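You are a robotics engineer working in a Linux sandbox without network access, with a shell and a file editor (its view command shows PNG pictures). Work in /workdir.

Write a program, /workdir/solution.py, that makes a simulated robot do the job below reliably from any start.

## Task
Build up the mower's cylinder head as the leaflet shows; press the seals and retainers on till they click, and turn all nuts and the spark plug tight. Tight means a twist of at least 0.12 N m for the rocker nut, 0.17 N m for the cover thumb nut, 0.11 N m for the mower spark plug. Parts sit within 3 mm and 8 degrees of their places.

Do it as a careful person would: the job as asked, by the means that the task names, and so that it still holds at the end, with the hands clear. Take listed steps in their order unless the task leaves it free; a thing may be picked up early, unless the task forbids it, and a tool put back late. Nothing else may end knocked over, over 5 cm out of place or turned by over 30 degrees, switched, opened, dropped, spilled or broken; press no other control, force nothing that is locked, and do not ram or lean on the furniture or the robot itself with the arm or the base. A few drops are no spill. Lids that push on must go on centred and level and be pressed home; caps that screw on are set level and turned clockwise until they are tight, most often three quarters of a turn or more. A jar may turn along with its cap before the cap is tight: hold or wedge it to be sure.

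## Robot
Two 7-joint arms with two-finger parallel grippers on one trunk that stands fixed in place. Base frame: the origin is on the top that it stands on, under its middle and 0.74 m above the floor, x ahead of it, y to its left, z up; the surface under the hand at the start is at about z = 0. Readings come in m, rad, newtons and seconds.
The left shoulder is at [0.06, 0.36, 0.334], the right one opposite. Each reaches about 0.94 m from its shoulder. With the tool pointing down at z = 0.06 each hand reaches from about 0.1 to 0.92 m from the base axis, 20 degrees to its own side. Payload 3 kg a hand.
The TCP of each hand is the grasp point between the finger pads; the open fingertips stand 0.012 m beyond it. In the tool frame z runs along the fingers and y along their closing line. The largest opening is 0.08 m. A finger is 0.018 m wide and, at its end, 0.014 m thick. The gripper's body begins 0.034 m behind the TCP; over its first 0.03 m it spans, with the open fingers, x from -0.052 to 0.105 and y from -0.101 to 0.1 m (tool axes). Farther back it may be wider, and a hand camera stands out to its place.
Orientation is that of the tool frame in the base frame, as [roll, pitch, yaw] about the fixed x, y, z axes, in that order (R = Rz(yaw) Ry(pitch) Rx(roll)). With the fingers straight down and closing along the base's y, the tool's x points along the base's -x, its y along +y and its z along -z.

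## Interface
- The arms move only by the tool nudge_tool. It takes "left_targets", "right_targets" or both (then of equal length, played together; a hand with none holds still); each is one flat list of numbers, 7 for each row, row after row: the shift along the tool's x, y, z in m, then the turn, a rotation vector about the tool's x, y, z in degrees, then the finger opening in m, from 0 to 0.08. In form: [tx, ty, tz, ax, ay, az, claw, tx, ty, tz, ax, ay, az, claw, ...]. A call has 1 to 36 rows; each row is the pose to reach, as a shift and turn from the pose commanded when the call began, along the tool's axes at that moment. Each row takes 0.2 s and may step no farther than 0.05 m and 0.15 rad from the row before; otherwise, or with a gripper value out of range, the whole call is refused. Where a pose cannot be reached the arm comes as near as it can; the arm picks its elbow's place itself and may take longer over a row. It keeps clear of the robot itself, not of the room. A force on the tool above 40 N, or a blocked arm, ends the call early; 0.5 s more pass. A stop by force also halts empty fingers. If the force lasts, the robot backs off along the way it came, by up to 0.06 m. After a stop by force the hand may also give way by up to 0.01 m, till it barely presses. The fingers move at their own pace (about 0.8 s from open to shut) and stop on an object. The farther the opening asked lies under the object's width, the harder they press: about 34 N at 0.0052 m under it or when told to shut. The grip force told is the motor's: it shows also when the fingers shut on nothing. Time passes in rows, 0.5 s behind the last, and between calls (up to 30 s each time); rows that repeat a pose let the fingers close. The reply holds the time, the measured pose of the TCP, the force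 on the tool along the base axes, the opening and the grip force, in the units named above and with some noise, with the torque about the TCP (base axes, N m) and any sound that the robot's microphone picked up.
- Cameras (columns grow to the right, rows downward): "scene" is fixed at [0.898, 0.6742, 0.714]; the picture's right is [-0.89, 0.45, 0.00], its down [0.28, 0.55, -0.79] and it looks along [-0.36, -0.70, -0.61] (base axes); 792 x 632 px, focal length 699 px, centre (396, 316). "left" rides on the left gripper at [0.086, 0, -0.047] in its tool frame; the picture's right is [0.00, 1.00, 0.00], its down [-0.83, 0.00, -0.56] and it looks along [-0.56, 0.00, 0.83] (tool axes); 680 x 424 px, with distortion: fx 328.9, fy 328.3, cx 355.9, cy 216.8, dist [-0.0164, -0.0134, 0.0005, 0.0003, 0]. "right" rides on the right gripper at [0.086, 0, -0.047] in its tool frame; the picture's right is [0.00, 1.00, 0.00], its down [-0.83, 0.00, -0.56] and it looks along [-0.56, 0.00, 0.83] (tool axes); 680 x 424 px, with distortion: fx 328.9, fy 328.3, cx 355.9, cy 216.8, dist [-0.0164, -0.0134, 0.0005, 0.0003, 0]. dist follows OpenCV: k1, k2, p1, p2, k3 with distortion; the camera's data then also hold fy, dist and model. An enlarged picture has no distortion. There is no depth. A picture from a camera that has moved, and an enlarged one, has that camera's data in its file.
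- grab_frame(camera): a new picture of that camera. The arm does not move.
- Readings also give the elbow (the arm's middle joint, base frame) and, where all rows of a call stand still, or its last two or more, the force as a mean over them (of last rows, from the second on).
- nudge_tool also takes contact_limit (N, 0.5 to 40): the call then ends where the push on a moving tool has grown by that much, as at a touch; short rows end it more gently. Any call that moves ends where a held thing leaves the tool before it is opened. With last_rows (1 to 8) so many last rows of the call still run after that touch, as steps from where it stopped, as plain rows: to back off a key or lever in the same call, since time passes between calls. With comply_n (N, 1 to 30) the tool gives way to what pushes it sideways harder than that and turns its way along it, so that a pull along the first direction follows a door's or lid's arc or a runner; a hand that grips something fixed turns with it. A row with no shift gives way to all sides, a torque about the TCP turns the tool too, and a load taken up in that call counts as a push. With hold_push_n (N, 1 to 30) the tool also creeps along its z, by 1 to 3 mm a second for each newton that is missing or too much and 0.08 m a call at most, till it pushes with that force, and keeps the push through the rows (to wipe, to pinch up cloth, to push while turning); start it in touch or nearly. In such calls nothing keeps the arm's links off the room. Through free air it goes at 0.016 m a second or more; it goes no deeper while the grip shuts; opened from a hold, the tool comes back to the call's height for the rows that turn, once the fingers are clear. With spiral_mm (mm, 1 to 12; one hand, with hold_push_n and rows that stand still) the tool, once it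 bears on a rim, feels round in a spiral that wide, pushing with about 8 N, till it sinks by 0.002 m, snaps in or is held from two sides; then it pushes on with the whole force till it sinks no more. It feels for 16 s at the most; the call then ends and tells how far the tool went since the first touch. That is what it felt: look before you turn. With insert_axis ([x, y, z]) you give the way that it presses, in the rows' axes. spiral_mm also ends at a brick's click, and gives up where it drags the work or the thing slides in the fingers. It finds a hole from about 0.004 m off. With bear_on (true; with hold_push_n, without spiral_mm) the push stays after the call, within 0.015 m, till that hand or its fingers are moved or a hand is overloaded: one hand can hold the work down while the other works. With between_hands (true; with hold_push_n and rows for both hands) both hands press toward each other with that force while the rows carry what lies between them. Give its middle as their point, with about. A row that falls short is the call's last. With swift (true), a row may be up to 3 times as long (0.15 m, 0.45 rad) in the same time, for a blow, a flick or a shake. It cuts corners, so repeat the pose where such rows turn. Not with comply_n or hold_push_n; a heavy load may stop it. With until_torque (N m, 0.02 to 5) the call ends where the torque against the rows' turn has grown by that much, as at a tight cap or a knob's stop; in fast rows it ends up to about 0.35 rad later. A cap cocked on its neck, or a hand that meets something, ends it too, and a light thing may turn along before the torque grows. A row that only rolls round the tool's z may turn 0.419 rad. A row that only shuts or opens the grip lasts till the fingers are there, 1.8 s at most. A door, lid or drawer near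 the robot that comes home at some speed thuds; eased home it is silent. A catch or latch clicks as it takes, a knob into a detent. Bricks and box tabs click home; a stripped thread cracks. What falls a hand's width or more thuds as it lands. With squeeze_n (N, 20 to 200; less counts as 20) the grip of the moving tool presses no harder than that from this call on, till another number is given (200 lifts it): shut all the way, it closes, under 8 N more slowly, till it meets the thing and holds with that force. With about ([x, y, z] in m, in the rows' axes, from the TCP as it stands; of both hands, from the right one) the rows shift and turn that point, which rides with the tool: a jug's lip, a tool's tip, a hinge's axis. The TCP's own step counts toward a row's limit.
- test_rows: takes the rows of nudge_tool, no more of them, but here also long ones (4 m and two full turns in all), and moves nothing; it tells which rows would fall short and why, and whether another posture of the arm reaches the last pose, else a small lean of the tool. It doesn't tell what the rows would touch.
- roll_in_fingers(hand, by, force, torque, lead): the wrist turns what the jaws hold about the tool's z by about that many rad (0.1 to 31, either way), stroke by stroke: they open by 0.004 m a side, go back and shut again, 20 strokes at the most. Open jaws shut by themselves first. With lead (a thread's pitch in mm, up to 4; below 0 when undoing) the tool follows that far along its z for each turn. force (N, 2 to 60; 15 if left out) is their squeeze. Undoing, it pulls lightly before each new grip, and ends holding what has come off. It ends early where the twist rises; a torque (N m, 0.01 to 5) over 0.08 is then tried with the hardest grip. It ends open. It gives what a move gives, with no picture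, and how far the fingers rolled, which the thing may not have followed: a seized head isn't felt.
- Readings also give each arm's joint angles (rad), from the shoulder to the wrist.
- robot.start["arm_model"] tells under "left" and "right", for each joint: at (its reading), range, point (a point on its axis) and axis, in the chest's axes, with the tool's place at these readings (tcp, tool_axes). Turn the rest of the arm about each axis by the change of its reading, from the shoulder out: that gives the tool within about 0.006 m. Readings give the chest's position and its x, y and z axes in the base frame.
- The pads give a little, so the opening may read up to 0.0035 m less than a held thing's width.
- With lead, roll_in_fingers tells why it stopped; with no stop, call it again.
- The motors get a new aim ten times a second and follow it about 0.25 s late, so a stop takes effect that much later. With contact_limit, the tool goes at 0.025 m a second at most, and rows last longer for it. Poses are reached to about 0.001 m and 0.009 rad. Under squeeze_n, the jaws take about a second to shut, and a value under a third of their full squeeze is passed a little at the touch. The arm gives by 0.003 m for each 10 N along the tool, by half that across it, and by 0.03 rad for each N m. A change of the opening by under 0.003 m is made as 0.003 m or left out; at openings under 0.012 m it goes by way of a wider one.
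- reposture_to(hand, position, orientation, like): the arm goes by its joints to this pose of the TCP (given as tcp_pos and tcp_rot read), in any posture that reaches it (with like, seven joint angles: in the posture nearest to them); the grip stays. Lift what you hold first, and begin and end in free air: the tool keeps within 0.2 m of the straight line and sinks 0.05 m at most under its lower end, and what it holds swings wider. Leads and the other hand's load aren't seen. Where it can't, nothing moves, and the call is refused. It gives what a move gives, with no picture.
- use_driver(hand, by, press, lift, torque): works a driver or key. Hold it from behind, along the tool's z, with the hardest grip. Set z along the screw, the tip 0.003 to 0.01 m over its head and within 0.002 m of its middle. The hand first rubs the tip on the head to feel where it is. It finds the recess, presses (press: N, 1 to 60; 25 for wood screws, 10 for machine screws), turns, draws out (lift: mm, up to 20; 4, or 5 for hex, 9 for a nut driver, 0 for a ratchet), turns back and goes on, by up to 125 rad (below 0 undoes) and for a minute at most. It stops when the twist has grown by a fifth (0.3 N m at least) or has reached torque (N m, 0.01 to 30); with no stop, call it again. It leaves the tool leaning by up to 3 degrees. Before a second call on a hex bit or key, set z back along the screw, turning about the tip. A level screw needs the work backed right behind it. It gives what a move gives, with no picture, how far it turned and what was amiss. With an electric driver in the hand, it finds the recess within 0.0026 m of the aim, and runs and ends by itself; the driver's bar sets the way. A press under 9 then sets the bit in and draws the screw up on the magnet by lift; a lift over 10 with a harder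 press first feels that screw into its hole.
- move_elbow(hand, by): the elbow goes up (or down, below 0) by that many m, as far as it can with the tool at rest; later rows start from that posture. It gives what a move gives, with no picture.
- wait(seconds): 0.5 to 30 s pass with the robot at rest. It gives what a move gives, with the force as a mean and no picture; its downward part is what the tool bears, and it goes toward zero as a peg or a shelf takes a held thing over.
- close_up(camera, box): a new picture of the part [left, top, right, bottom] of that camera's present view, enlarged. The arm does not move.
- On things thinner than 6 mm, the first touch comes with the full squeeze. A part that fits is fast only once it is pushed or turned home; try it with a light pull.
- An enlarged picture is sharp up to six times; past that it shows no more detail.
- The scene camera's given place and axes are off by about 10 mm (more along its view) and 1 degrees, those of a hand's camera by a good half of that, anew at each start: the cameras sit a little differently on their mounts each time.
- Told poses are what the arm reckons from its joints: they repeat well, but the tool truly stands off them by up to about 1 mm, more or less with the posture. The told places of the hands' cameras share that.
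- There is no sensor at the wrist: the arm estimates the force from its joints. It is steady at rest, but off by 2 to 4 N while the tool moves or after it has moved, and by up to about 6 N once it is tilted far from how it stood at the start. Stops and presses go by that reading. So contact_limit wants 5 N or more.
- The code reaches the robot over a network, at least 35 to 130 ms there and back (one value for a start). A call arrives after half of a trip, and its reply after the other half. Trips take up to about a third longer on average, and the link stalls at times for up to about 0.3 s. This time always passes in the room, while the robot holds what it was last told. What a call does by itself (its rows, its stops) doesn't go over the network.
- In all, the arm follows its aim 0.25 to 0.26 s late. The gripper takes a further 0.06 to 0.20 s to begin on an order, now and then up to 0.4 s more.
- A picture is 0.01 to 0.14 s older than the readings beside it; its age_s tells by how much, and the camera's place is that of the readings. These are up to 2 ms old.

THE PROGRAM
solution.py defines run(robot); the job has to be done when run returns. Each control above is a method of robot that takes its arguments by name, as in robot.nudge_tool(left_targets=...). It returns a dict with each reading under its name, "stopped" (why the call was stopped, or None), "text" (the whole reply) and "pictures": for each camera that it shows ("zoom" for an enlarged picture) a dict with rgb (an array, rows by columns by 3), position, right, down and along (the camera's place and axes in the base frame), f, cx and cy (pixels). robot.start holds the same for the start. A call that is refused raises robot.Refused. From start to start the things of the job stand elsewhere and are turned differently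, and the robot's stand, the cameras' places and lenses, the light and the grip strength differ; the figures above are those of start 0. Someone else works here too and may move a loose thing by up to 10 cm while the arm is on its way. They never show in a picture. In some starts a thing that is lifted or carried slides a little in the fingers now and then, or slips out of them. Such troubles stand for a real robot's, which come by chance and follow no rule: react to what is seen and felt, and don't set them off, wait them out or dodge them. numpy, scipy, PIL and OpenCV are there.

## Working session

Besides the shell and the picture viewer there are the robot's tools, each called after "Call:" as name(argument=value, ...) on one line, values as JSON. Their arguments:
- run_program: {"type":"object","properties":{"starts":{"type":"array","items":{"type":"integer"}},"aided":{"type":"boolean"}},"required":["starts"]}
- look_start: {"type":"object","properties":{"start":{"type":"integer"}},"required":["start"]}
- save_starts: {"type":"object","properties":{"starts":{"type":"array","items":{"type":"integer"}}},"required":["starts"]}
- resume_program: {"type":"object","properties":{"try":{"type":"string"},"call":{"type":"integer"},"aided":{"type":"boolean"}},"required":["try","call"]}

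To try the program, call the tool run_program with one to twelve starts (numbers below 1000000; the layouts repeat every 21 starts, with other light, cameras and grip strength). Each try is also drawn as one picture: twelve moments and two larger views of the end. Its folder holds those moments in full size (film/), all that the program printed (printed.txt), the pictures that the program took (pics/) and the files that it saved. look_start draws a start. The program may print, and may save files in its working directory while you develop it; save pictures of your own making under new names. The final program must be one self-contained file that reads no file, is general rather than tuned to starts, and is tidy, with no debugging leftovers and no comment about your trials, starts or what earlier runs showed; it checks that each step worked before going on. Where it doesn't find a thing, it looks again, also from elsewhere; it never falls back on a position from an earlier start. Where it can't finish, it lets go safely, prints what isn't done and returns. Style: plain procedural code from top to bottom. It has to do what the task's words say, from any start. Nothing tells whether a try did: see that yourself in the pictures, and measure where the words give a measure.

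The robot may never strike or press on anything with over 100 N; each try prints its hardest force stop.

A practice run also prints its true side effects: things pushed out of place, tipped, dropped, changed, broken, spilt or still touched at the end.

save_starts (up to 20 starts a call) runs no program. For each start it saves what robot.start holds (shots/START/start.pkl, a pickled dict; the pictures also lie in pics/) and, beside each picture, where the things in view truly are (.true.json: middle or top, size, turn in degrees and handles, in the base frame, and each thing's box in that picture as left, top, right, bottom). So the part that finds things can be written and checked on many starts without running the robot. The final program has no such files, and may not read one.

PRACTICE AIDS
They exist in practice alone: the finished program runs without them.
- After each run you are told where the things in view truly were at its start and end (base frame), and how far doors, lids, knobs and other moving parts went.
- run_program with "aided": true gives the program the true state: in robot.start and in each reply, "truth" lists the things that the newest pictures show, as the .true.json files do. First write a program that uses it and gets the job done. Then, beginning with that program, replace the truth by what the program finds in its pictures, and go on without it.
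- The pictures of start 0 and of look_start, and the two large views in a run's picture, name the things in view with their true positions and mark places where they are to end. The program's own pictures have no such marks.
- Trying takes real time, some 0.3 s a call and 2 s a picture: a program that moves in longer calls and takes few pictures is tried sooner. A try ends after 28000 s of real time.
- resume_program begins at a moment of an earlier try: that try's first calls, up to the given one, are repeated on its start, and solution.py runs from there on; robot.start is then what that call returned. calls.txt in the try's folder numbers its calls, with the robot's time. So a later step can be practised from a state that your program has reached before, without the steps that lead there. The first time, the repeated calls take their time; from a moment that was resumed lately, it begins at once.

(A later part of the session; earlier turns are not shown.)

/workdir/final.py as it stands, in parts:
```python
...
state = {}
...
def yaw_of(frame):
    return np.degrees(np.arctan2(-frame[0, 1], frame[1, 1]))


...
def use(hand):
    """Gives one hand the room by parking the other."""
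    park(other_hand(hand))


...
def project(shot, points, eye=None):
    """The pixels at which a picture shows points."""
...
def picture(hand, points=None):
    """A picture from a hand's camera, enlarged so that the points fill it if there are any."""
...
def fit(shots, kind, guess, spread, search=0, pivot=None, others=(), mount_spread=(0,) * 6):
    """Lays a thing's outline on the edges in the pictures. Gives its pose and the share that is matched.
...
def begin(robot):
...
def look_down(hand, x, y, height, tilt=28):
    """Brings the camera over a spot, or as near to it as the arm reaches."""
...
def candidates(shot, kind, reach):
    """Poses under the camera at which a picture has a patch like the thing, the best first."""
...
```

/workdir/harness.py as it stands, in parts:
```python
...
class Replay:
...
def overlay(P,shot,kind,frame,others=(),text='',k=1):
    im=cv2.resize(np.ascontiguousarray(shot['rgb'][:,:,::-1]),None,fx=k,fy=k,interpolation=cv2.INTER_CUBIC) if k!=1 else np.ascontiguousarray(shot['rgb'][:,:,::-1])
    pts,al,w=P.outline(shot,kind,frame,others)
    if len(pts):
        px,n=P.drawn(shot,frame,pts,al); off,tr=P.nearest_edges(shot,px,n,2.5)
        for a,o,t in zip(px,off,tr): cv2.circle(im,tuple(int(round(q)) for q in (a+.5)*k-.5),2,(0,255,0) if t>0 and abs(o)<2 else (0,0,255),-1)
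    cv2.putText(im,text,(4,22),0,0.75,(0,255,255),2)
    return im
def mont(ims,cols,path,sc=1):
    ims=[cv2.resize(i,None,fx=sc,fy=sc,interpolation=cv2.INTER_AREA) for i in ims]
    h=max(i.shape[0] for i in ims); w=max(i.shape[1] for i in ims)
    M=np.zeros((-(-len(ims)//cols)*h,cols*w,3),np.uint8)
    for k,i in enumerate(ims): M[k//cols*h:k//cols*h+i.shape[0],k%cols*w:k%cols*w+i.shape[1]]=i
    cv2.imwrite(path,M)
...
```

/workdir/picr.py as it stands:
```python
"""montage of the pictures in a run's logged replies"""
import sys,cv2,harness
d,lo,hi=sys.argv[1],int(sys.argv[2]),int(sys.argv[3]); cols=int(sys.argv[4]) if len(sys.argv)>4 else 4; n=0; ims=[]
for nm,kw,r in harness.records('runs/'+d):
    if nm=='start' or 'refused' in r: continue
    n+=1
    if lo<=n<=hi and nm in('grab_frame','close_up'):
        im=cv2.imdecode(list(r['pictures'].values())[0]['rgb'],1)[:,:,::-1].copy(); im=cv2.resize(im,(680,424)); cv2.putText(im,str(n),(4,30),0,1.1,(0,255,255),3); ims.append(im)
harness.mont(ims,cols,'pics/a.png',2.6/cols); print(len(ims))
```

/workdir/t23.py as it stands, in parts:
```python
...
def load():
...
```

Call:
run_program(starts=[54,45,55,56,57,58,59,60,61,62,63,64], aided=true)

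```text
start 54: the program ran to its end; ended at 1388 s after 664 calls; force stops 0; side effects: none; picture: runs/037_start54/film.png
truly, at the start (base frame, m): valve spring middle [0.556, 0.05, 0.015], turned 67.0 degrees; pushrod middle [0.318, 0.258, 0.055], turned 57.0 degrees; rocker arm middle [0.633, 0.243, 0.01], turned 87.0 degrees; valve spring middle [0.441, 0.167, 0.015], turned 66.0 degrees; pushrod middle [0.341, 0.293, 0.055], turned 57.0 degrees; rocker arm middle [0.541, 0.354, 0.01], turned 76.0 degrees; guide plate middle [0.627, -0.045, 0.01], turned 79.0 degrees; cork gasket middle [0.402, -0.364, 0.018], turned 96.0 degrees; rocker cover middle [0.573, -0.371, 0.049], turned 79.0 degrees; stem seal middle [0.573, 0.103, 0.006], turned 56.0 degrees; spring retainer middle [0.393, 0.094, 0.005], turned 86.0 degrees; rocker nut middle [0.552, 0.169, 0.008], turned 93.0 degrees; cover thumb nut middle [0.568, -0.128, 0.016], turned 101.0 degrees; stem seal middle [0.662, 0.148, 0.006], turned 115.0 degrees; spring retainer middle [0.505, 0.125, 0.005], turned 96.0 degrees; rocker nut middle [0.501, 0.253, 0.008], turned 88.0 degrees
truly, at the end (base frame, m): cork gasket middle [0.415, -0.061, 0.087], turned 89.0 degrees; rocker cover middle [0.415, -0.059, 0.137], turned 90.0 degrees; cover thumb nut middle [0.415, 0.02, 0.109], turned 55.0 degrees; mower spark plug middle [0.509, -0.06, 0.084], turned 130.0 degrees; ribbed board middle [0.402, -0.364, 0.008], turned 96.0 degrees; drilled block middle [0.346, 0.301, 0.018], turned 56.0 degrees
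The cylinder head is built up.

start 45: the program ran to its end; ended at 1480 s after 710 calls; force stops 0; side effects: none; picture: runs/037_start45/film.png
truly, at the start (base frame, m): valve spring middle [0.454, 0.292, 0.015], turned 81.0 degrees; pushrod middle [0.364, 0.28, 0.055], turned 81.0 degrees; rocker arm middle [0.566, 0.309, 0.01], turned 105.0 degrees; valve spring middle [0.582, 0.257, 0.015], turned 104.0 degrees; pushrod middle [0.371, 0.321, 0.055], turned 81.0 degrees; rocker arm middle [0.457, 0.456, 0.01], turned 115.0 degrees; guide plate middle [0.575, 0.051, 0.01], turned 114.0 degrees; cork gasket middle [0.41, -0.27, 0.018], turned 90.0 degrees; rocker cover middle [0.585, -0.26, 0.049], turned 115.0 degrees; stem seal middle [0.563, 0.123, 0.006], turned 118.0 degrees; spring retainer middle [0.638, 0.146, 0.005], turned 72.0 degrees; rocker nut middle [0.449, 0.234, 0.008], turned 91.0 degrees; cover thumb nut middle [0.548, -0.067, 0.016], turned 62.0 degrees; stem seal middle [0.496, 0.156, 0.006], turned 57.0 degrees; spring retainer middle [0.519, 0.213, 0.005], turned 61.0 degrees; rocker nut middle [0.516, 0.378, 0.008], turned 87.0 degrees
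truly, at the end (base frame, m): cork gasket middle [0.415, 0.039, 0.087], turned 90.0 degrees; rocker cover middle [0.415, 0.041, 0.137], turned 90.0 degrees; cover thumb nut middle [0.415, 0.12, 0.109], turned 21.0 degrees; mower spark plug middle [0.509, 0.04, 0.084], turned 150.0 degrees; drilled block middle [0.372, 0.331, 0.018], turned 81.0 degrees; ribbed board middle [0.41, -0.27, 0.008], turned 90.0 degrees
Setback in fitting the retainer: the retainer is not in the hand.
Setback in fitting the rocker: the rocker is no longer where it was.
The cylinder head is built up.

start 55: the program ran to its end; ended at 1472 s after 721 calls; force stops 0; side effects: none; picture: runs/037_start55/film.png
truly, at the start (base frame, m): valve spring middle [0.462, 0.095, 0.015], turned 94.0 degrees; pushrod middle [0.355, 0.265, 0.055], turned 63.0 degrees; rocker arm middle [0.563, 0.223, 0.01], turned 63.0 degrees; valve spring middle [0.564, 0.149, 0.015], turned 115.0 degrees; pushrod middle [0.374, 0.302, 0.055], turned 63.0 degrees; rocker arm middle [0.593, 0.326, 0.01], turned 106.0 degrees; guide plate middle [0.643, -0.024, 0.01], turned 98.0 degrees; cork gasket middle [0.381, -0.334, 0.018], turned 93.0 degrees; rocker cover middle [0.587, -0.418, 0.049], turned 84.0 degrees; stem seal middle [0.537, 0.026, 0.006], turned 79.0 degrees; spring retainer middle [0.53, 0.072, 0.005], turned 95.0 degrees; rocker nut middle [0.474, 0.252, 0.008], turned 72.0 degrees; cover thumb nut middle [0.592, -0.132, 0.016], turned 66.0 degrees; stem seal middle [0.569, 0.092, 0.006], turned 69.0 degrees; spring retainer middle [0.496, 0.163, 0.005], turned 96.0 degrees; rocker nut middle [0.508, 0.292, 0.008], turned 87.0 degrees
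truly, at the end (base frame, m): cork gasket middle [0.414, -0.061, 0.087], turned 90.0 degrees; rocker cover middle [0.416, -0.059, 0.137], turned 90.0 degrees; cover thumb nut middle [0.415, 0.02, 0.109], turned 47.0 degrees; cover thumb nut middle [0.415, -0.14, 0.109], turned 89.0 degrees; mower spark plug middle [0.509, -0.06, 0.084], turned 130.0 degrees; ribbed board middle [0.381, -0.334, 0.008], turned 93.0 degrees; drilled block middle [0.377, 0.31, 0.018], turned 63.0 degrees
Setback in fitting the rocker: stopped in row 4 (left hand): the held thing left the tool.
The cylinder head is built up.

start 56: the program ran to its end; ended at 1521 s after 733 calls; force stops 0; side effects: none; picture: runs/037_start56/film.png
truly, at the start (base frame, m): valve spring middle [0.567, 0.215, 0.015], turned 110.0 degrees; pushrod middle [0.335, 0.296, 0.055], turned 95.0 degrees; rocker arm middle [0.562, 0.309, 0.01], turned 80.0 degrees; valve spring middle [0.535, 0.152, 0.015], turned 104.0 degrees; pushrod middle [0.331, 0.338, 0.055], turned 95.0 degrees; rocker arm middle [0.607, 0.426, 0.01], turned 78.0 degrees; guide plate middle [0.576, 0.027, 0.01], turned 70.0 degrees; cork gasket middle [0.423, -0.271, 0.018], turned 103.0 degrees; rocker cover middle [0.598, -0.275, 0.049], turned 101.0 degrees; stem seal middle [0.573, 0.112, 0.006], turned 80.0 degrees; spring retainer middle [0.621, 0.162, 0.005], turned 70.0 degrees; rocker nut middle [0.507, 0.353, 0.008], turned 68.0 degrees; cover thumb nut middle [0.5, -0.137, 0.016], turned 91.0 degrees; stem seal middle [0.613, 0.237, 0.006], turned 65.0 degrees; rocker nut middle [0.424, 0.439, 0.008], turned 58.0 degrees; cover thumb nut middle [0.636, -0.054, 0.016], turned 103.0 degrees
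truly, at the end (base frame, m): cork gasket middle [0.415, 0.041, 0.087], turned -90.0 degrees; rocker cover middle [0.415, 0.04, 0.137], turned 90.0 degrees; cover thumb nut middle [0.415, -0.04, 0.109], turned 82.0 degrees; cover thumb nut middle [0.415, 0.12, 0.109], turned 73.0 degrees; mower spark plug middle [0.509, 0.04, 0.084], turned 161.0 degrees; drilled block middle [0.329, 0.347, 0.018], turned 95.0 degrees; ribbed board middle [0.423, -0.271, 0.008], turned 103.0 degrees
Setback in fitting the retainer: the retainer is not in the hand.
Setback in fitting the retainer: the retainer is not in the hand.
The cylinder head is built up.

start 57: the program ran to its end; ended at 16 s after 8 calls; force stops 0; side effects: none; picture: runs/037_start57/film.png
truly, at the start (base frame, m): valve spring middle [0.518, 0.257, 0.015], turned 110.0 degrees; pushrod middle [0.315, 0.389, 0.055], turned 117.0 degrees; rocker arm middle [0.601, 0.416, 0.01], turned 98.0 degrees; valve spring middle [0.548, 0.316, 0.015], turned 87.0 degrees; pushrod middle [0.296, 0.426, 0.055], turned 117.0 degrees; rocker arm middle [0.563, 0.542, 0.01], turned 115.0 degrees; guide plate middle [0.61, 0.228, 0.01], turned 105.0 degrees; cork gasket middle [0.41, -0.17, 0.018], turned 90.0 degrees; rocker cover middle [0.579, -0.212, 0.049], turned 72.0 degrees; stem seal middle [0.586, 0.32, 0.006], turned 99.0 degrees; spring retainer middle [0.414, 0.3, 0.005], turned 102.0 degrees; rocker nut middle [0.58, 0.362, 0.008], turned 115.0 degrees; cover thumb nut middle [0.596, 0.104, 0.016], turned 67.0 degrees; stem seal middle [0.534, 0.422, 0.006], turned 72.0 degrees; spring retainer middle [0.51, 0.372, 0.005], turned 62.0 degrees; rocker nut middle [0.437, 0.532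, 0.008], turned 127.0 degrees
truly, at the end (base frame, m): valve spring middle [0.518, 0.257, 0.015], turned 110.0 degrees; pushrod middle [0.315, 0.389, 0.055], turned 117.0 degrees; rocker arm middle [0.601, 0.416, 0.01], turned 98.0 degrees; valve spring middle [0.548, 0.316, 0.015], turned 87.0 degrees; pushrod middle [0.296, 0.426, 0.055], turned 117.0 degrees; rocker arm middle [0.563, 0.542, 0.01], turned 115.0 degrees; guide plate middle [0.61, 0.228, 0.01], turned 105.0 degrees; cork gasket middle [0.41, -0.17, 0.018], turned 90.0 degrees; rocker cover middle [0.579, -0.212, 0.049], turned 72.0 degrees; stem seal middle [0.586, 0.32, 0.006], turned 99.0 degrees; spring retainer middle [0.414, 0.3, 0.005], turned 102.0 degrees; rocker nut middle [0.58, 0.362, 0.008], turned 115.0 degrees; cover thumb nut middle [0.596, 0.104, 0.016], turned 67.0 degrees; stem seal middle [0.534, 0.422, 0.006], turned 72.0 degrees; spring retainer middle [0.51, 0.372, 0.005], turned 62.0 degrees; rocker nut middle [0.437, 0.532, 0.008], turned 127.0 degrees
Stopped: the cylinder head is not to be seen.
Not done: seal, seal, spring, spring, retainer, retainer, plate, pushrod, pushrod, rocker, rocker, rocker nut, rocker nut, gasket, cover, thumb nut, thumb nut, plug.

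start 58: the program ran to its end; ended at 1321 s after 642 calls; force stops 0; side effects: none; picture: runs/037_start58/film.png
truly, at the start (base frame, m): valve spring middle [0.567, 0.095, 0.015], turned 98.0 degrees; pushrod middle [0.398, 0.154, 0.055], turned 85.0 degrees; rocker arm middle [0.623, 0.222, 0.01], turned 68.0 degrees; valve spring middle [0.556, 0.151, 0.015], turned 93.0 degrees; pushrod middle [0.401, 0.196, 0.055], turned 85.0 degrees; rocker arm middle [0.482, 0.357, 0.01], turned 133.0 degrees; guide plate middle [0.651, -0.042, 0.01], turned 97.0 degrees; cork gasket middle [0.402, -0.275, 0.018], turned 110.0 degrees; rocker cover middle [0.605, -0.394, 0.049], turned 97.0 degrees; stem seal middle [0.635, 0.101, 0.006], turned 111.0 degrees; spring retainer middle [0.507, 0.081, 0.005], turned 108.0 degrees; rocker nut middle [0.522, 0.263, 0.008], turned 65.0 degrees; cover thumb nut middle [0.545, -0.149, 0.016], turned 58.0 degrees; stem seal middle [0.51, 0.187, 0.006], turned 57.0 degrees; spring retainer middle [0.468, 0.15, 0.005], turned 108.0 degrees; rocker nut middle [0.335, 0.184, 0.008], turned 127.0 degrees
truly, at the end (base frame, m): cork gasket middle [0.414, -0.06, 0.087], turned 90.0 degrees; rocker cover middle [0.415, -0.059, 0.137], turned 90.0 degrees; cover thumb nut middle [0.415, 0.02, 0.109], turned 144.0 degrees; cover thumb nut middle [0.415, -0.14, 0.109], turned 57.0 degrees; mower spark plug middle [0.509, -0.06, 0.084], turned 170.0 degrees; ribbed board middle [0.402, -0.275, 0.008], turned 110.0 degrees
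The cylinder head is built up.

start 59: the program ran to its end; ended at 1386 s after 706 calls; force stops 0; side effects: none; picture: runs/037_start59/film.png
truly, at the start (base frame, m): valve spring middle [0.665, 0.038, 0.015], turned 76.0 degrees; pushrod middle [0.414, 0.164, 0.055], turned 115.0 degrees; rocker arm middle [0.549, 0.229, 0.01], turned 56.0 degrees; valve spring middle [0.546, 0.116, 0.015], turned 80.0 degrees; pushrod middle [0.397, 0.202, 0.055], turned 115.0 degrees; rocker arm middle [0.588, 0.335, 0.01], turned 97.0 degrees; guide plate middle [0.562, -0.018, 0.01], turned 95.0 degrees; cork gasket middle [0.317, -0.377, 0.018], turned 111.0 degrees; rocker cover middle [0.569, -0.419, 0.049], turned 89.0 degrees; stem seal middle [0.534, 0.158, 0.006], turned 77.0 degrees; spring retainer middle [0.513, 0.072, 0.005], turned 82.0 degrees; rocker nut middle [0.476, 0.214, 0.008], turned 93.0 degrees; cover thumb nut middle [0.552, -0.128, 0.016], turned 101.0 degrees; stem seal middle [0.655, 0.18, 0.006], turned 90.0 degrees; spring retainer middle [0.479, 0.143, 0.005], turned 87.0 degrees; rocker nut middle [0.572, 0.165, 0.008], turned 105.0 degrees
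truly, at the end (base frame, m): cork gasket middle [0.415, -0.061, 0.087], turned 90.0 degrees; rocker cover middle [0.415, -0.059, 0.137], turned 90.0 degrees; cover thumb nut middle [0.415, -0.14, 0.109], turned 81.0 degrees; cover thumb nut middle [0.415, 0.02, 0.109], turned 71.0 degrees; mower spark plug middle [0.509, -0.06, 0.084], turned -160.0 degrees; ribbed board middle [0.317, -0.377, 0.008], turned 111.0 degrees
Setback in fitting the seal: the fingers did not close on the seal.
The cylinder head is built up.

start 60: the program ran to its end; ended at 1427 s after 663 calls; force stops 1, the hardest at 40 N; side effects: none; picture: runs/037_start60/film.png
truly, at the start (base frame, m): valve spring middle [0.634, 0.142, 0.015], turned 122.0 degrees; pushrod middle [0.252, 0.218, 0.055], turned 105.0 degrees; rocker arm middle [0.567, 0.339, 0.01], turned 106.0 degrees; valve spring middle [0.586, 0.286, 0.015], turned 55.0 degrees; pushrod middle [0.242, 0.259, 0.055], turned 105.0 degrees; rocker arm middle [0.577, 0.438, 0.01], turned 68.0 degrees; guide plate middle [0.594, -0.017, 0.01], turned 73.0 degrees; cork gasket middle [0.395, -0.313, 0.018], turned 86.0 degrees; rocker cover middle [0.56, -0.331, 0.049], turned 88.0 degrees; stem seal middle [0.57, 0.225, 0.006], turned 53.0 degrees; spring retainer middle [0.482, 0.218, 0.005], turned 89.0 degrees; rocker nut middle [0.427, 0.376, 0.008], turned 76.0 degrees; cover thumb nut middle [0.521, -0.122, 0.016], turned 67.0 degrees; stem seal middle [0.653, 0.184, 0.006], turned 66.0 degrees; spring retainer middle [0.432, 0.159, 0.005], turned 66.0 degrees; rocker nut middle [0.475, 0.407, 0.008], turned 68.0 degrees
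truly, at the end (base frame, m): cork gasket middle [0.415, 0.039, 0.087], turned 90.0 degrees; rocker cover middle [0.415, 0.041, 0.137], turned 90.0 degrees; cover thumb nut middle [0.415, 0.12, 0.109], turned 48.0 degrees; mower spark plug middle [0.509, 0.04, 0.084], turned 130.0 degrees; ribbed board middle [0.395, -0.313, 0.008], turned 86.0 degrees
The cylinder head is built up.

start 61: the program ran to its end; ended at 1378 s after 640 calls; force stops 1, the hardest at 40 N; side effects: none; picture: runs/037_start61/film.png
truly, at the start (base frame, m): valve spring middle [0.443, 0.062, 0.015], turned 118.0 degrees; pushrod middle [0.389, 0.133, 0.055], turned 80.0 degrees; rocker arm middle [0.584, 0.234, 0.01], turned 84.0 degrees; valve spring middle [0.567, 0.07, 0.015], turned 59.0 degrees; pushrod middle [0.396, 0.175, 0.055], turned 80.0 degrees; rocker arm middle [0.484, 0.356, 0.01], turned 126.0 degrees; guide plate middle [0.636, -0.005, 0.01], turned 90.0 degrees; cork gasket middle [0.399, -0.247, 0.018], turned 96.0 degrees; rocker cover middle [0.591, -0.368, 0.049], turned 86.0 degrees; stem seal middle [0.623, 0.057, 0.006], turned 91.0 degrees; spring retainer middle [0.482, 0.107, 0.005], turned 83.0 degrees; rocker nut middle [0.521, 0.255, 0.008], turned 100.0 degrees; cover thumb nut middle [0.506, -0.222, 0.016], turned 83.0 degrees; stem seal middle [0.59, 0.166, 0.006], turned 104.0 degrees; spring retainer middle [0.541, 0.159, 0.005], turned 72.0 degrees; rocker nut middle [0.541, 0.298, 0.008], turned 80.0 degrees
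truly, at the end (base frame, m): cork gasket middle [0.415, -0.061, 0.087], turned 90.0 degrees; rocker cover middle [0.415, -0.059, 0.137], turned 90.0 degrees; cover thumb nut middle [0.415, -0.14, 0.109], turned 41.0 degrees; cover thumb nut middle [0.415, 0.02, 0.109], turned 117.0 degrees; mower spark plug middle [0.509, -0.06, 0.084], turned 170.0 degrees
The cylinder head is built up.

start 62: the program ran to its end; ended at 1393 s after 668 calls; force stops 1, the hardest at 40 N; side effects: none; picture: runs/037_start62/film.png
truly, at the start (base frame, m): valve spring middle [0.456, 0.083, 0.015], turned 85.0 degrees; pushrod middle [0.399, 0.209, 0.055], turned 87.0 degrees; rocker arm middle [0.603, 0.221, 0.01], turned 74.0 degrees; valve spring middle [0.549, 0.113, 0.015], turned 95.0 degrees; pushrod middle [0.401, 0.251, 0.055], turned 87.0 degrees; rocker arm middle [0.634, 0.305, 0.01], turned 81.0 degrees; guide plate middle [0.618, 0.024, 0.01], turned 95.0 degrees; cork gasket middle [0.319, -0.362, 0.018], turned 89.0 degrees; rocker cover middle [0.591, -0.419, 0.049], turned 83.0 degrees; stem seal middle [0.588, 0.137, 0.006], turned 52.0 degrees; spring retainer middle [0.502, 0.097, 0.005], turned 115.0 degrees; rocker nut middle [0.342, 0.178, 0.008], turned 107.0 degrees; cover thumb nut middle [0.654, -0.122, 0.016], turned 98.0 degrees; stem seal middle [0.515, 0.055, 0.006], turned 114.0 degrees; spring retainer middle [0.413, 0.13, 0.005], turned 83.0 degrees; rocker nut middle [0.471, 0.236, 0.008], turned 82.0 degrees
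truly, at the end (base frame, m): cork gasket middle [0.415, -0.061, 0.087], turned 90.0 degrees; rocker cover middle [0.415, -0.059, 0.137], turned 90.0 degrees; cover thumb nut middle [0.415, 0.02, 0.109], turned 58.0 degrees; mower spark plug middle [0.509, -0.06, 0.084], turned 160.0 degrees; ribbed board middle [0.319, -0.362, 0.008], turned 89.0 degrees; drilled block middle [0.4, 0.26, 0.018], turned 87.0 degrees
Setback in fitting the thumb nut: the thumb nut is not in the hand.
The cylinder head is built up.

start 63: the program ran to its end; ended at 1577 s after 793 calls; force stops 0; side effects: none; picture: runs/037_start63/film.png
truly, at the start (base frame, m): valve spring middle [0.571, 0.022, 0.015], turned 83.0 degrees; pushrod middle [0.403, 0.284, 0.055], turned 108.0 degrees; rocker arm middle [0.619, 0.23, 0.01], turned 62.0 degrees; valve spring middle [0.453, 0.072, 0.015], turned 70.0 degrees; pushrod middle [0.39, 0.324, 0.055], turned 108.0 degrees; rocker arm middle [0.621, 0.295, 0.01], turned 77.0 degrees; guide plate middle [0.642, -0.02, 0.01], turned 99.0 degrees; cork gasket middle [0.311, -0.337, 0.018], turned 101.0 degrees; rocker cover middle [0.598, -0.407, 0.049], turned 104.0 degrees; stem seal middle [0.66, 0.133, 0.006], turned 95.0 degrees; spring retainer middle [0.377, 0.154, 0.005], turned 66.0 degrees; rocker nut middle [0.365, 0.206, 0.008], turned 77.0 degrees; cover thumb nut middle [0.66, -0.236, 0.016], turned 109.0 degrees; stem seal middle [0.671, 0.066, 0.006], turned 78.0 degrees; spring retainer middle [0.515, 0.083, 0.005], turned 119.0 degrees; rocker nut middle [0.482, 0.182, 0.008], turned 67.0 degrees
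truly, at the end (base frame, m): cork gasket middle [0.415, -0.061, 0.087], turned 90.0 degrees; rocker cover middle [0.416, -0.059, 0.137], turned 90.0 degrees; cover thumb nut middle [0.415, -0.14, 0.109], turned 89.0 degrees; cover thumb nut middle [0.415, 0.02, 0.109], turned 43.0 degrees; mower spark plug middle [0.509, -0.06, 0.084], turned 169.0 degrees; drilled block middle [0.386, 0.333, 0.018], turned 108.0 degrees; ribbed board middle [0.311, -0.337, 0.008], turned 101.0 degrees
Setback in fitting the spring: the spring is not in the hand.
Setback in fitting the retainer: the retainer is no longer where it was.
Setback in fitting the rocker: stopped in row 4 (left hand): the held thing left the tool.
Setback in fitting the rocker: stopped in row 6 (left hand): the held thing left the tool.
Setback in fitting the rocker: stopped in row 6 (left hand): the held thing left the tool.
The cylinder head is built up.

start 64: the program ran to its end; ended at 1396 s after 686 calls; force stops 0; side effects: none; picture: runs/037_start64/film.png
truly, at the start (base frame, m): valve spring middle [0.592, 0.129, 0.015], turned 84.0 degrees; pushrod middle [0.393, 0.287, 0.055], turned 100.0 degrees; rocker arm middle [0.628, 0.331, 0.01], turned 61.0 degrees; valve spring middle [0.549, 0.298, 0.015], turned 97.0 degrees; pushrod middle [0.385, 0.329, 0.055], turned 100.0 degrees; rocker arm middle [0.519, 0.447, 0.01], turned 104.0 degrees; guide plate middle [0.628, 0.051, 0.01], turned 56.0 degrees; cork gasket middle [0.408, -0.306, 0.018], turned 96.0 degrees; rocker cover middle [0.567, -0.257, 0.049], turned 89.0 degrees; stem seal middle [0.649, 0.149, 0.006], turned 62.0 degrees; spring retainer middle [0.528, 0.183, 0.005], turned 114.0 degrees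; rocker nut middle [0.408, 0.226, 0.008], turned 74.0 degrees; cover thumb nut middle [0.62, -0.108, 0.016], turned 93.0 degrees; stem seal middle [0.661, 0.223, 0.006], turned 124.0 degrees; spring retainer middle [0.494, 0.245, 0.005], turned 56.0 degrees; rocker nut middle [0.468, 0.292, 0.008], turned 117.0 degrees
truly, at the end (base frame, m): cork gasket middle [0.415, 0.04, 0.087], turned 90.0 degrees; rocker cover middle [0.415, 0.04, 0.137], turned -90.0 degrees; cover thumb nut middle [0.415, -0.04, 0.109], turned 78.0 degrees; cover thumb nut middle [0.415, 0.12, 0.109], turned 23.0 degrees; mower spark plug middle [0.509, 0.04, 0.084], turned 170.0 degrees; drilled block middle [0.383, 0.338, 0.018], turned 100.0 degrees; ribbed board middle [0.408, -0.306, 0.008], turned 96.0 degrees
Setback in fitting the rocker nut: stopped in row 4 (left hand): the held thing left the tool.
The cylinder head is built up.
```

```bash
cd /workdir; python3 picr.py 037_start57 0 20 2; cat runs/037_start57/log.txt | cut -c1-200 | head -20; sed -n 1,80p harness.py
```

```text
3
   3      7     9 head 0.38
   5      9    13 head 0.29
   7     12    17 head 0.30
   7     12    17 STOPPED Traceback (most recent call last):|  File "/workdir/runs/037_start57/prog.py", line 1979, in run|    survey()|    ~~~~~~^^|  File "/workdir/runs/037_start57/prog.py", line 96
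"""Development only: wraps the robot so that replies are logged, and replays such logs."""
import pickle, time, cv2, numpy as np, importlib.util, sys, os, traceback
def load(path='/workdir/prog.py'):
    spec=importlib.util.spec_from_file_location('prog',path); m=importlib.util.module_from_spec(spec); spec.loader.exec_module(m); return m
def pack(r):
    r=dict(r)
    if r.get('pictures'):
        r['pictures']={k:dict(p,rgb=cv2.imencode('.png',np.ascontiguousarray(p['rgb']))[1]) for k,p in r['pictures'].items()}
    return r
def unpack(r):
    r=dict(r)
    if r.get('pictures'): r['pictures']={k:dict(p,rgb=cv2.imdecode(p['rgb'],1)) for k,p in r['pictures'].items()}
    return r
class Logged:
    def __init__(s,robot):
        s._r=robot; s.start=robot.start; s.Refused=robot.Refused; s._f=open('replies.pkl','wb'); s.n=0; s.clock=0; s.last=robot.start
        pickle.dump(('start',{},pack(robot.start)),s._f)
    def __getattr__(s,name):
        def f(**kw):
            try: r=getattr(s._r,name)(**kw)
            except s.Refused as e:
                pickle.dump((name,kw,{'refused':str(e)}),s._f); s._f.flush(); raise
            s.n+=1; s.clock=r.get('clock',s.clock); s.last=r
            pickle.dump((name,kw,pack(r)),s._f); s._f.flush(); return r
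        return f
def records(d):
    f=open(os.path.join(d,'replies.pkl'),'rb')
    while True:
        try: yield pickle.load(f)
        except EOFError: return
class End(BaseException): pass
class Replay:
    class Refused(Exception): pass
    def __init__(s,d):
        s._it=records(d); s.start=unpack(next(s._it)[2]); s.n=0; s.clock=0; s.last=s.start
    def __getattr__(s,name):
        def f(**kw):
            try: n,k,r=next(s._it)
            except StopIteration: raise End('log ends')
            if n!=name: raise End(f'diverged at call {s.n+1}: log has {n}, program asks {name}')
            if 'refused' in r: raise s.Refused(r['refused'])
            s.n+=1; s.clock=r.get('clock',s.clock); s.last=unpack(r); return s.last
        return f
def overlay(P,shot,kind,frame,others=(),text='',k=1):
    im=cv2.resize(np.ascontiguousarray(shot['rgb'][:,:,::-1]),None,fx=k,fy=k,interpolation=cv2.INTER_CUBIC) if k!=1 else np.ascontiguousarray(shot['rgb'][:,:,::-1])
    pts,al,w=P.outline(shot,kind,frame,others)
    if len(pts):
        px,n=P.drawn(shot,frame,pts,al); off,tr=P.nearest_edges(shot,px,n,2.5)
        for a,o,t in zip(px,off,tr): cv2.circle(im,tuple(int(round(q)) for q in (a+.5)*k-.5),2,(0,255,0) if t>0 and abs(o)<2 else (0,0,255),-1)
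    cv2.putText(im,text,(4,22),0,0.75,(0,255,255),2)
    return im
def mont(ims,cols,path,sc=1):
    ims=[cv2.resize(i,None,fx=sc,fy=sc,interpolation=cv2.INTER_AREA) for i in ims]
    h=max(i.shape[0] for i in ims); w=max(i.shape[1] for i in ims)
    M=np.zeros((-(-len(ims)//cols)*h,cols*w,3),np.uint8)
    for k,i in enumerate(ims): M[k//cols*h:k//cols*h+i.shape[0],k%cols*w:k%cols*w+i.shape[1]]=i
    cv2.imwrite(path,M)
NAMES={'seal':'stem seal','spring':'valve spring','retainer':'spring retainer','plate':'guide plate','rocker':'rocker arm','rocker nut':'rocker nut','pushrod':'pushrod','gasket':'cork gasket','cover':'rocker cover','thumb nut':'cover thumb nut','plug':'spark plug'}
def _truth(s,kind,every=False):
    return [([round(c*1000) for c in t['centre']],t['yaw'],t['tilt'],[round(c*1000) for c in t['foot_top_z']]) for t in s.last.get('truth') or [] if NAMES[kind] in t['name'] and (every or t['centre'][2]>.06)]
Logged.truth=_truth; Replay.truth=_truth
def _spin(s,kind,axis):
    T=[t for t in s.truth(kind) if np.hypot(*(np.array(t[0][:2])-axis[:2,3]))<6]
    return f'{T[0][1]:.0f}/{T[0][3][0]}' if T else '-'
Logged.spin=_spin; Replay.spin=_spin
def fmt(x):
    if isinstance(x,np.ndarray): return '['+' '.join(f'{v:.1f}' for v in x.ravel())+']'
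    if isinstance(x,(float,np.floating)): return f'{x:.2f}'
    if isinstance(x,list) and x and isinstance(x[0],(float,np.floating)): return '['+' '.join(f'{v:.2f}' for v in x)+']'
    return str(x)
def attach(P,robot,log='log.txt',fits='fits.pkl'):
    f=open(log,'w'); g=open(fits,'wb'); t0=time.time()
    def note(*a): f.write(f'{robot.n:4d} {robot.clock:6.0f} {time.time()-t0:5.0f} '+' '.join(fmt(x) for x in a)+'\n'); f.flush()
    def seen(tag,shot,kind,frame,match,others,guess,extra=''):
        note(tag,kind,match,frame[:3,3]-guess[:3,3],extra)
        pickle.dump(dict(tag=tag,kind=kind,frame=frame,match=match,guess=guess,others=[dict(kind=o['kind'],pose=o['pose']) for o in others],mount=dict(P.state['mount']),head=dict(P.state['head']),tint=dict(P.state['table_tint']),shot={k:v for k,v in shot.items() if k in('hand','wide','opening','tool','call','f','fy','cx','cy','dist')}),g); g.flush()
    P.note=note; P.seen=seen
def fits(P,d):
    """the logged fits of a run, with their pictures"""
    F=[]; g=open(os.path.join(d,'fits.pkl'),'rb')
```

View /workdir/pics/a.png

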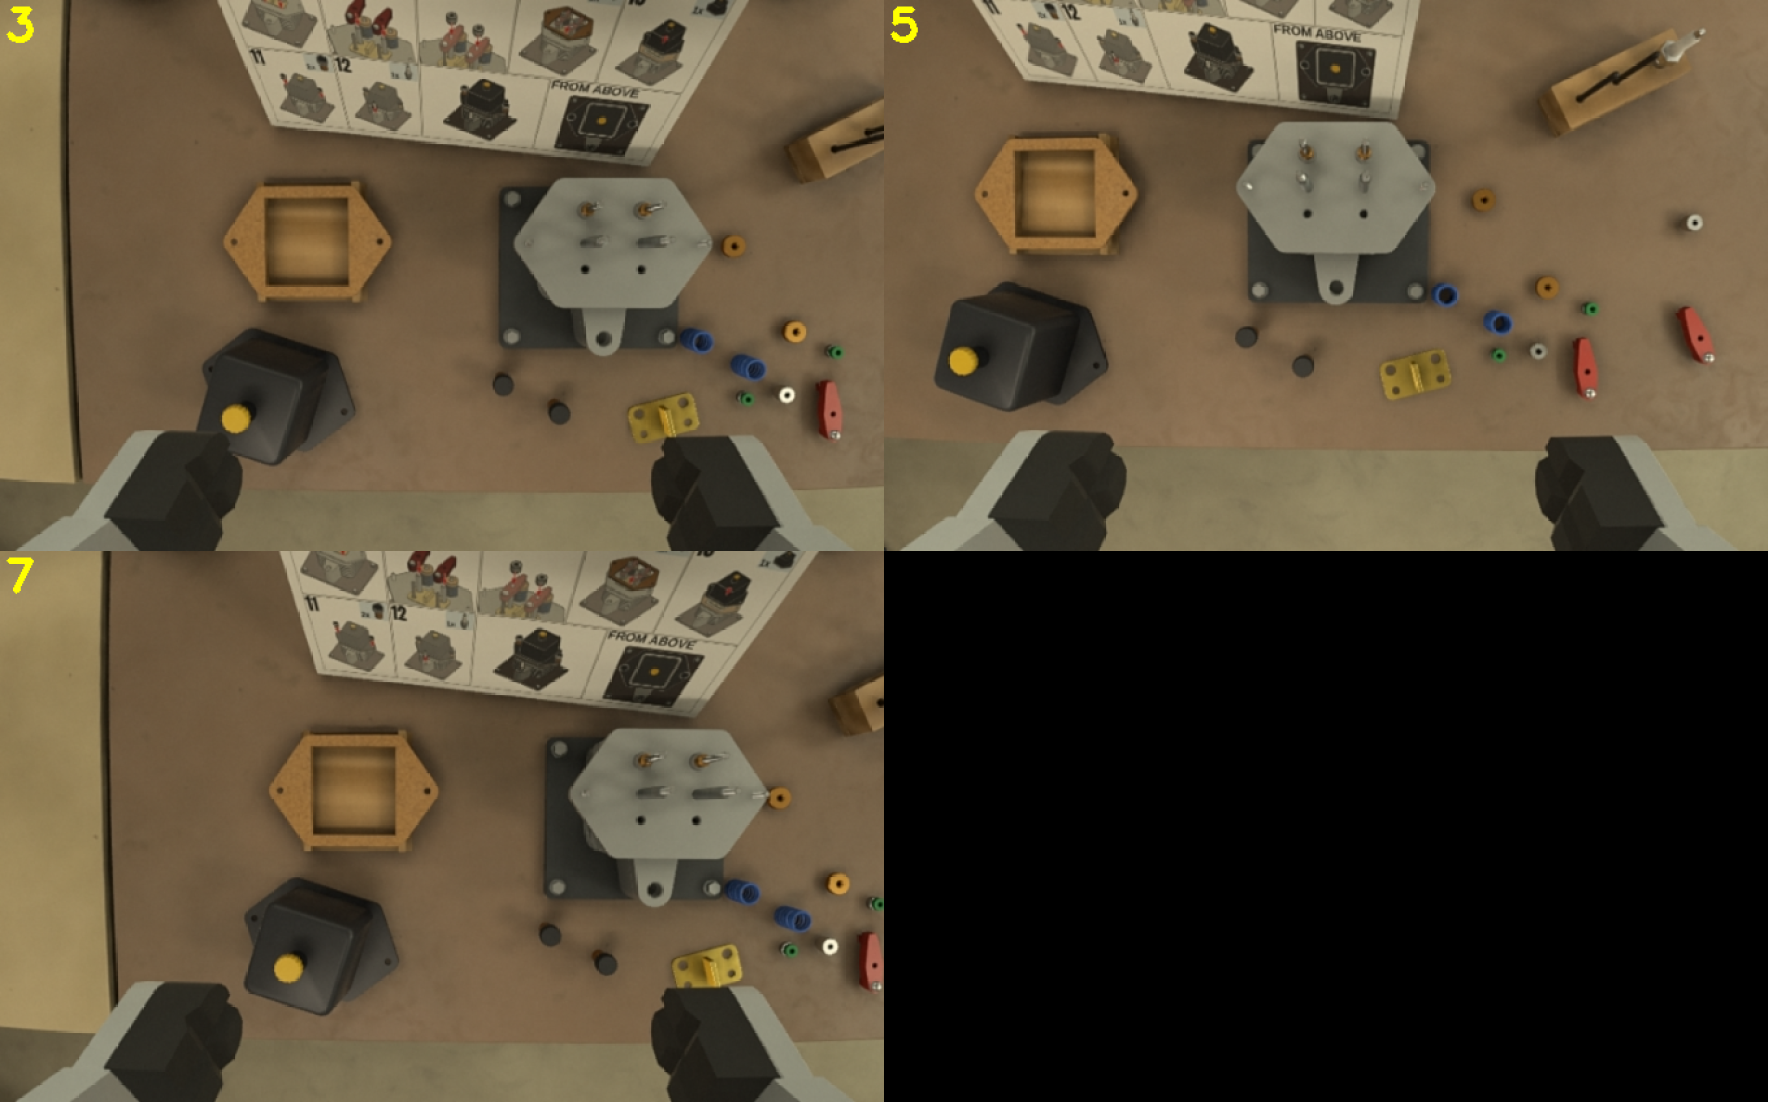

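```bash
cd /workdir; cat > t42.py <<'E'
import sys,harness,numpy as np,cv2
np.set_printoptions(linewidth=200,suppress=True,precision=2)
P=harness.load(sys.argv[2] if len(sys.argv)>2 else 'final.py'); R=harness.Replay('runs/'+sys.argv[1]); P.begin(R); P.use('left'); ims=[]
for x,y in ((430,0),(480,150),(480,-100)):
    P.look_down('left',x,y,500,32); shot=P.picture('left')
    C=P.candidates(shot,'head',260)
    print([(c[:3,3].round(),round(P.yaw_of(c))) for c in C], P.state['table_tint'])
    px=P.project(shot,np.array([[430,190,85],[380,140,85],[450,140,85.]])).round().astype(int); t=shot['tint'][px[:,1],px[:,0]]
    print(t,np.degrees(np.arctan2(t[:,1],t[:,0])),np.hypot(t[:,0],t[:,1]))
    for c in C[:2]:
        f,m=P.fit([shot],'head',c,(8,8,8,0,0,4),8); print('  fit',f[:3,3],P.yaw_of(f),m)
        ims.append(harness.overlay(P,shot,'head',f))
    ims.append(np.dstack([(shot['grey']*255).astype(np.uint8)]*3))
harness.mont(ims,3,'pics/a.png',0.8)
E
python3 t42.py 037_start57
```

```text
[(array([ 229., -154.,   85.]), -40), (array([418., 128.,  85.]), -40), (array([238., -31.,  85.]), 40)] {'left': array([0.19, 0.3 , 4.52], dtype=float32)}
[[-0.17 -0.15  0.33]
 [-0.17 -0.14  0.21]
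 [-0.18 -0.15  0.31]] [-139.71 -139.15 -139.98] [0.23 0.22 0.23]
  fit [ 224.43 -146.06   79.43] -42.92114555824286 0.3828479599696925
  fit [415.79 129.29  85.49] -38.55083403282038 0.21411636841743453
[(array([416., 122.,  85.]), -40), (array([272., 137.,  85.]), 0), (array([269.,  26.,  85.]), -20)] {'left': array([0.2 , 0.31, 4.58], dtype=float32)}
[[-0.18 -0.15  0.29]
 [-0.17 -0.15  0.26]
 [-0.18 -0.15  0.29]] [-140.37 -139.03 -139.96] [0.23 0.23 0.23]
  fit [417.62 128.58  82.69] -39.03321177362578 0.28509492324243163
  fit [280.62 142.15  83.93] -0.22957458835171438 0.2927734593869081
[(array([ 234., -163.,   85.]), -5), (array([417., 131.,  85.]), -40), (array([240., -55.,  85.]), 40), (array([231.,  77.,  85.]), -40)] {'left': array([0.19, 0.3 , 4.52], dtype=float32)}
[[-0.18 -0.15  0.35]
 [-0.17 -0.14  0.19]
 [-0.17 -0.14  0.33]] [-140.2  -139.69 -140.17] [0.23 0.22 0.23]
  fit [ 234.92 -166.12   87.49] -5.325555280559832 0.2848844155100942
  fit [415.18 137.24  84.18] -40.8864232757184 0.3044483068293366
```

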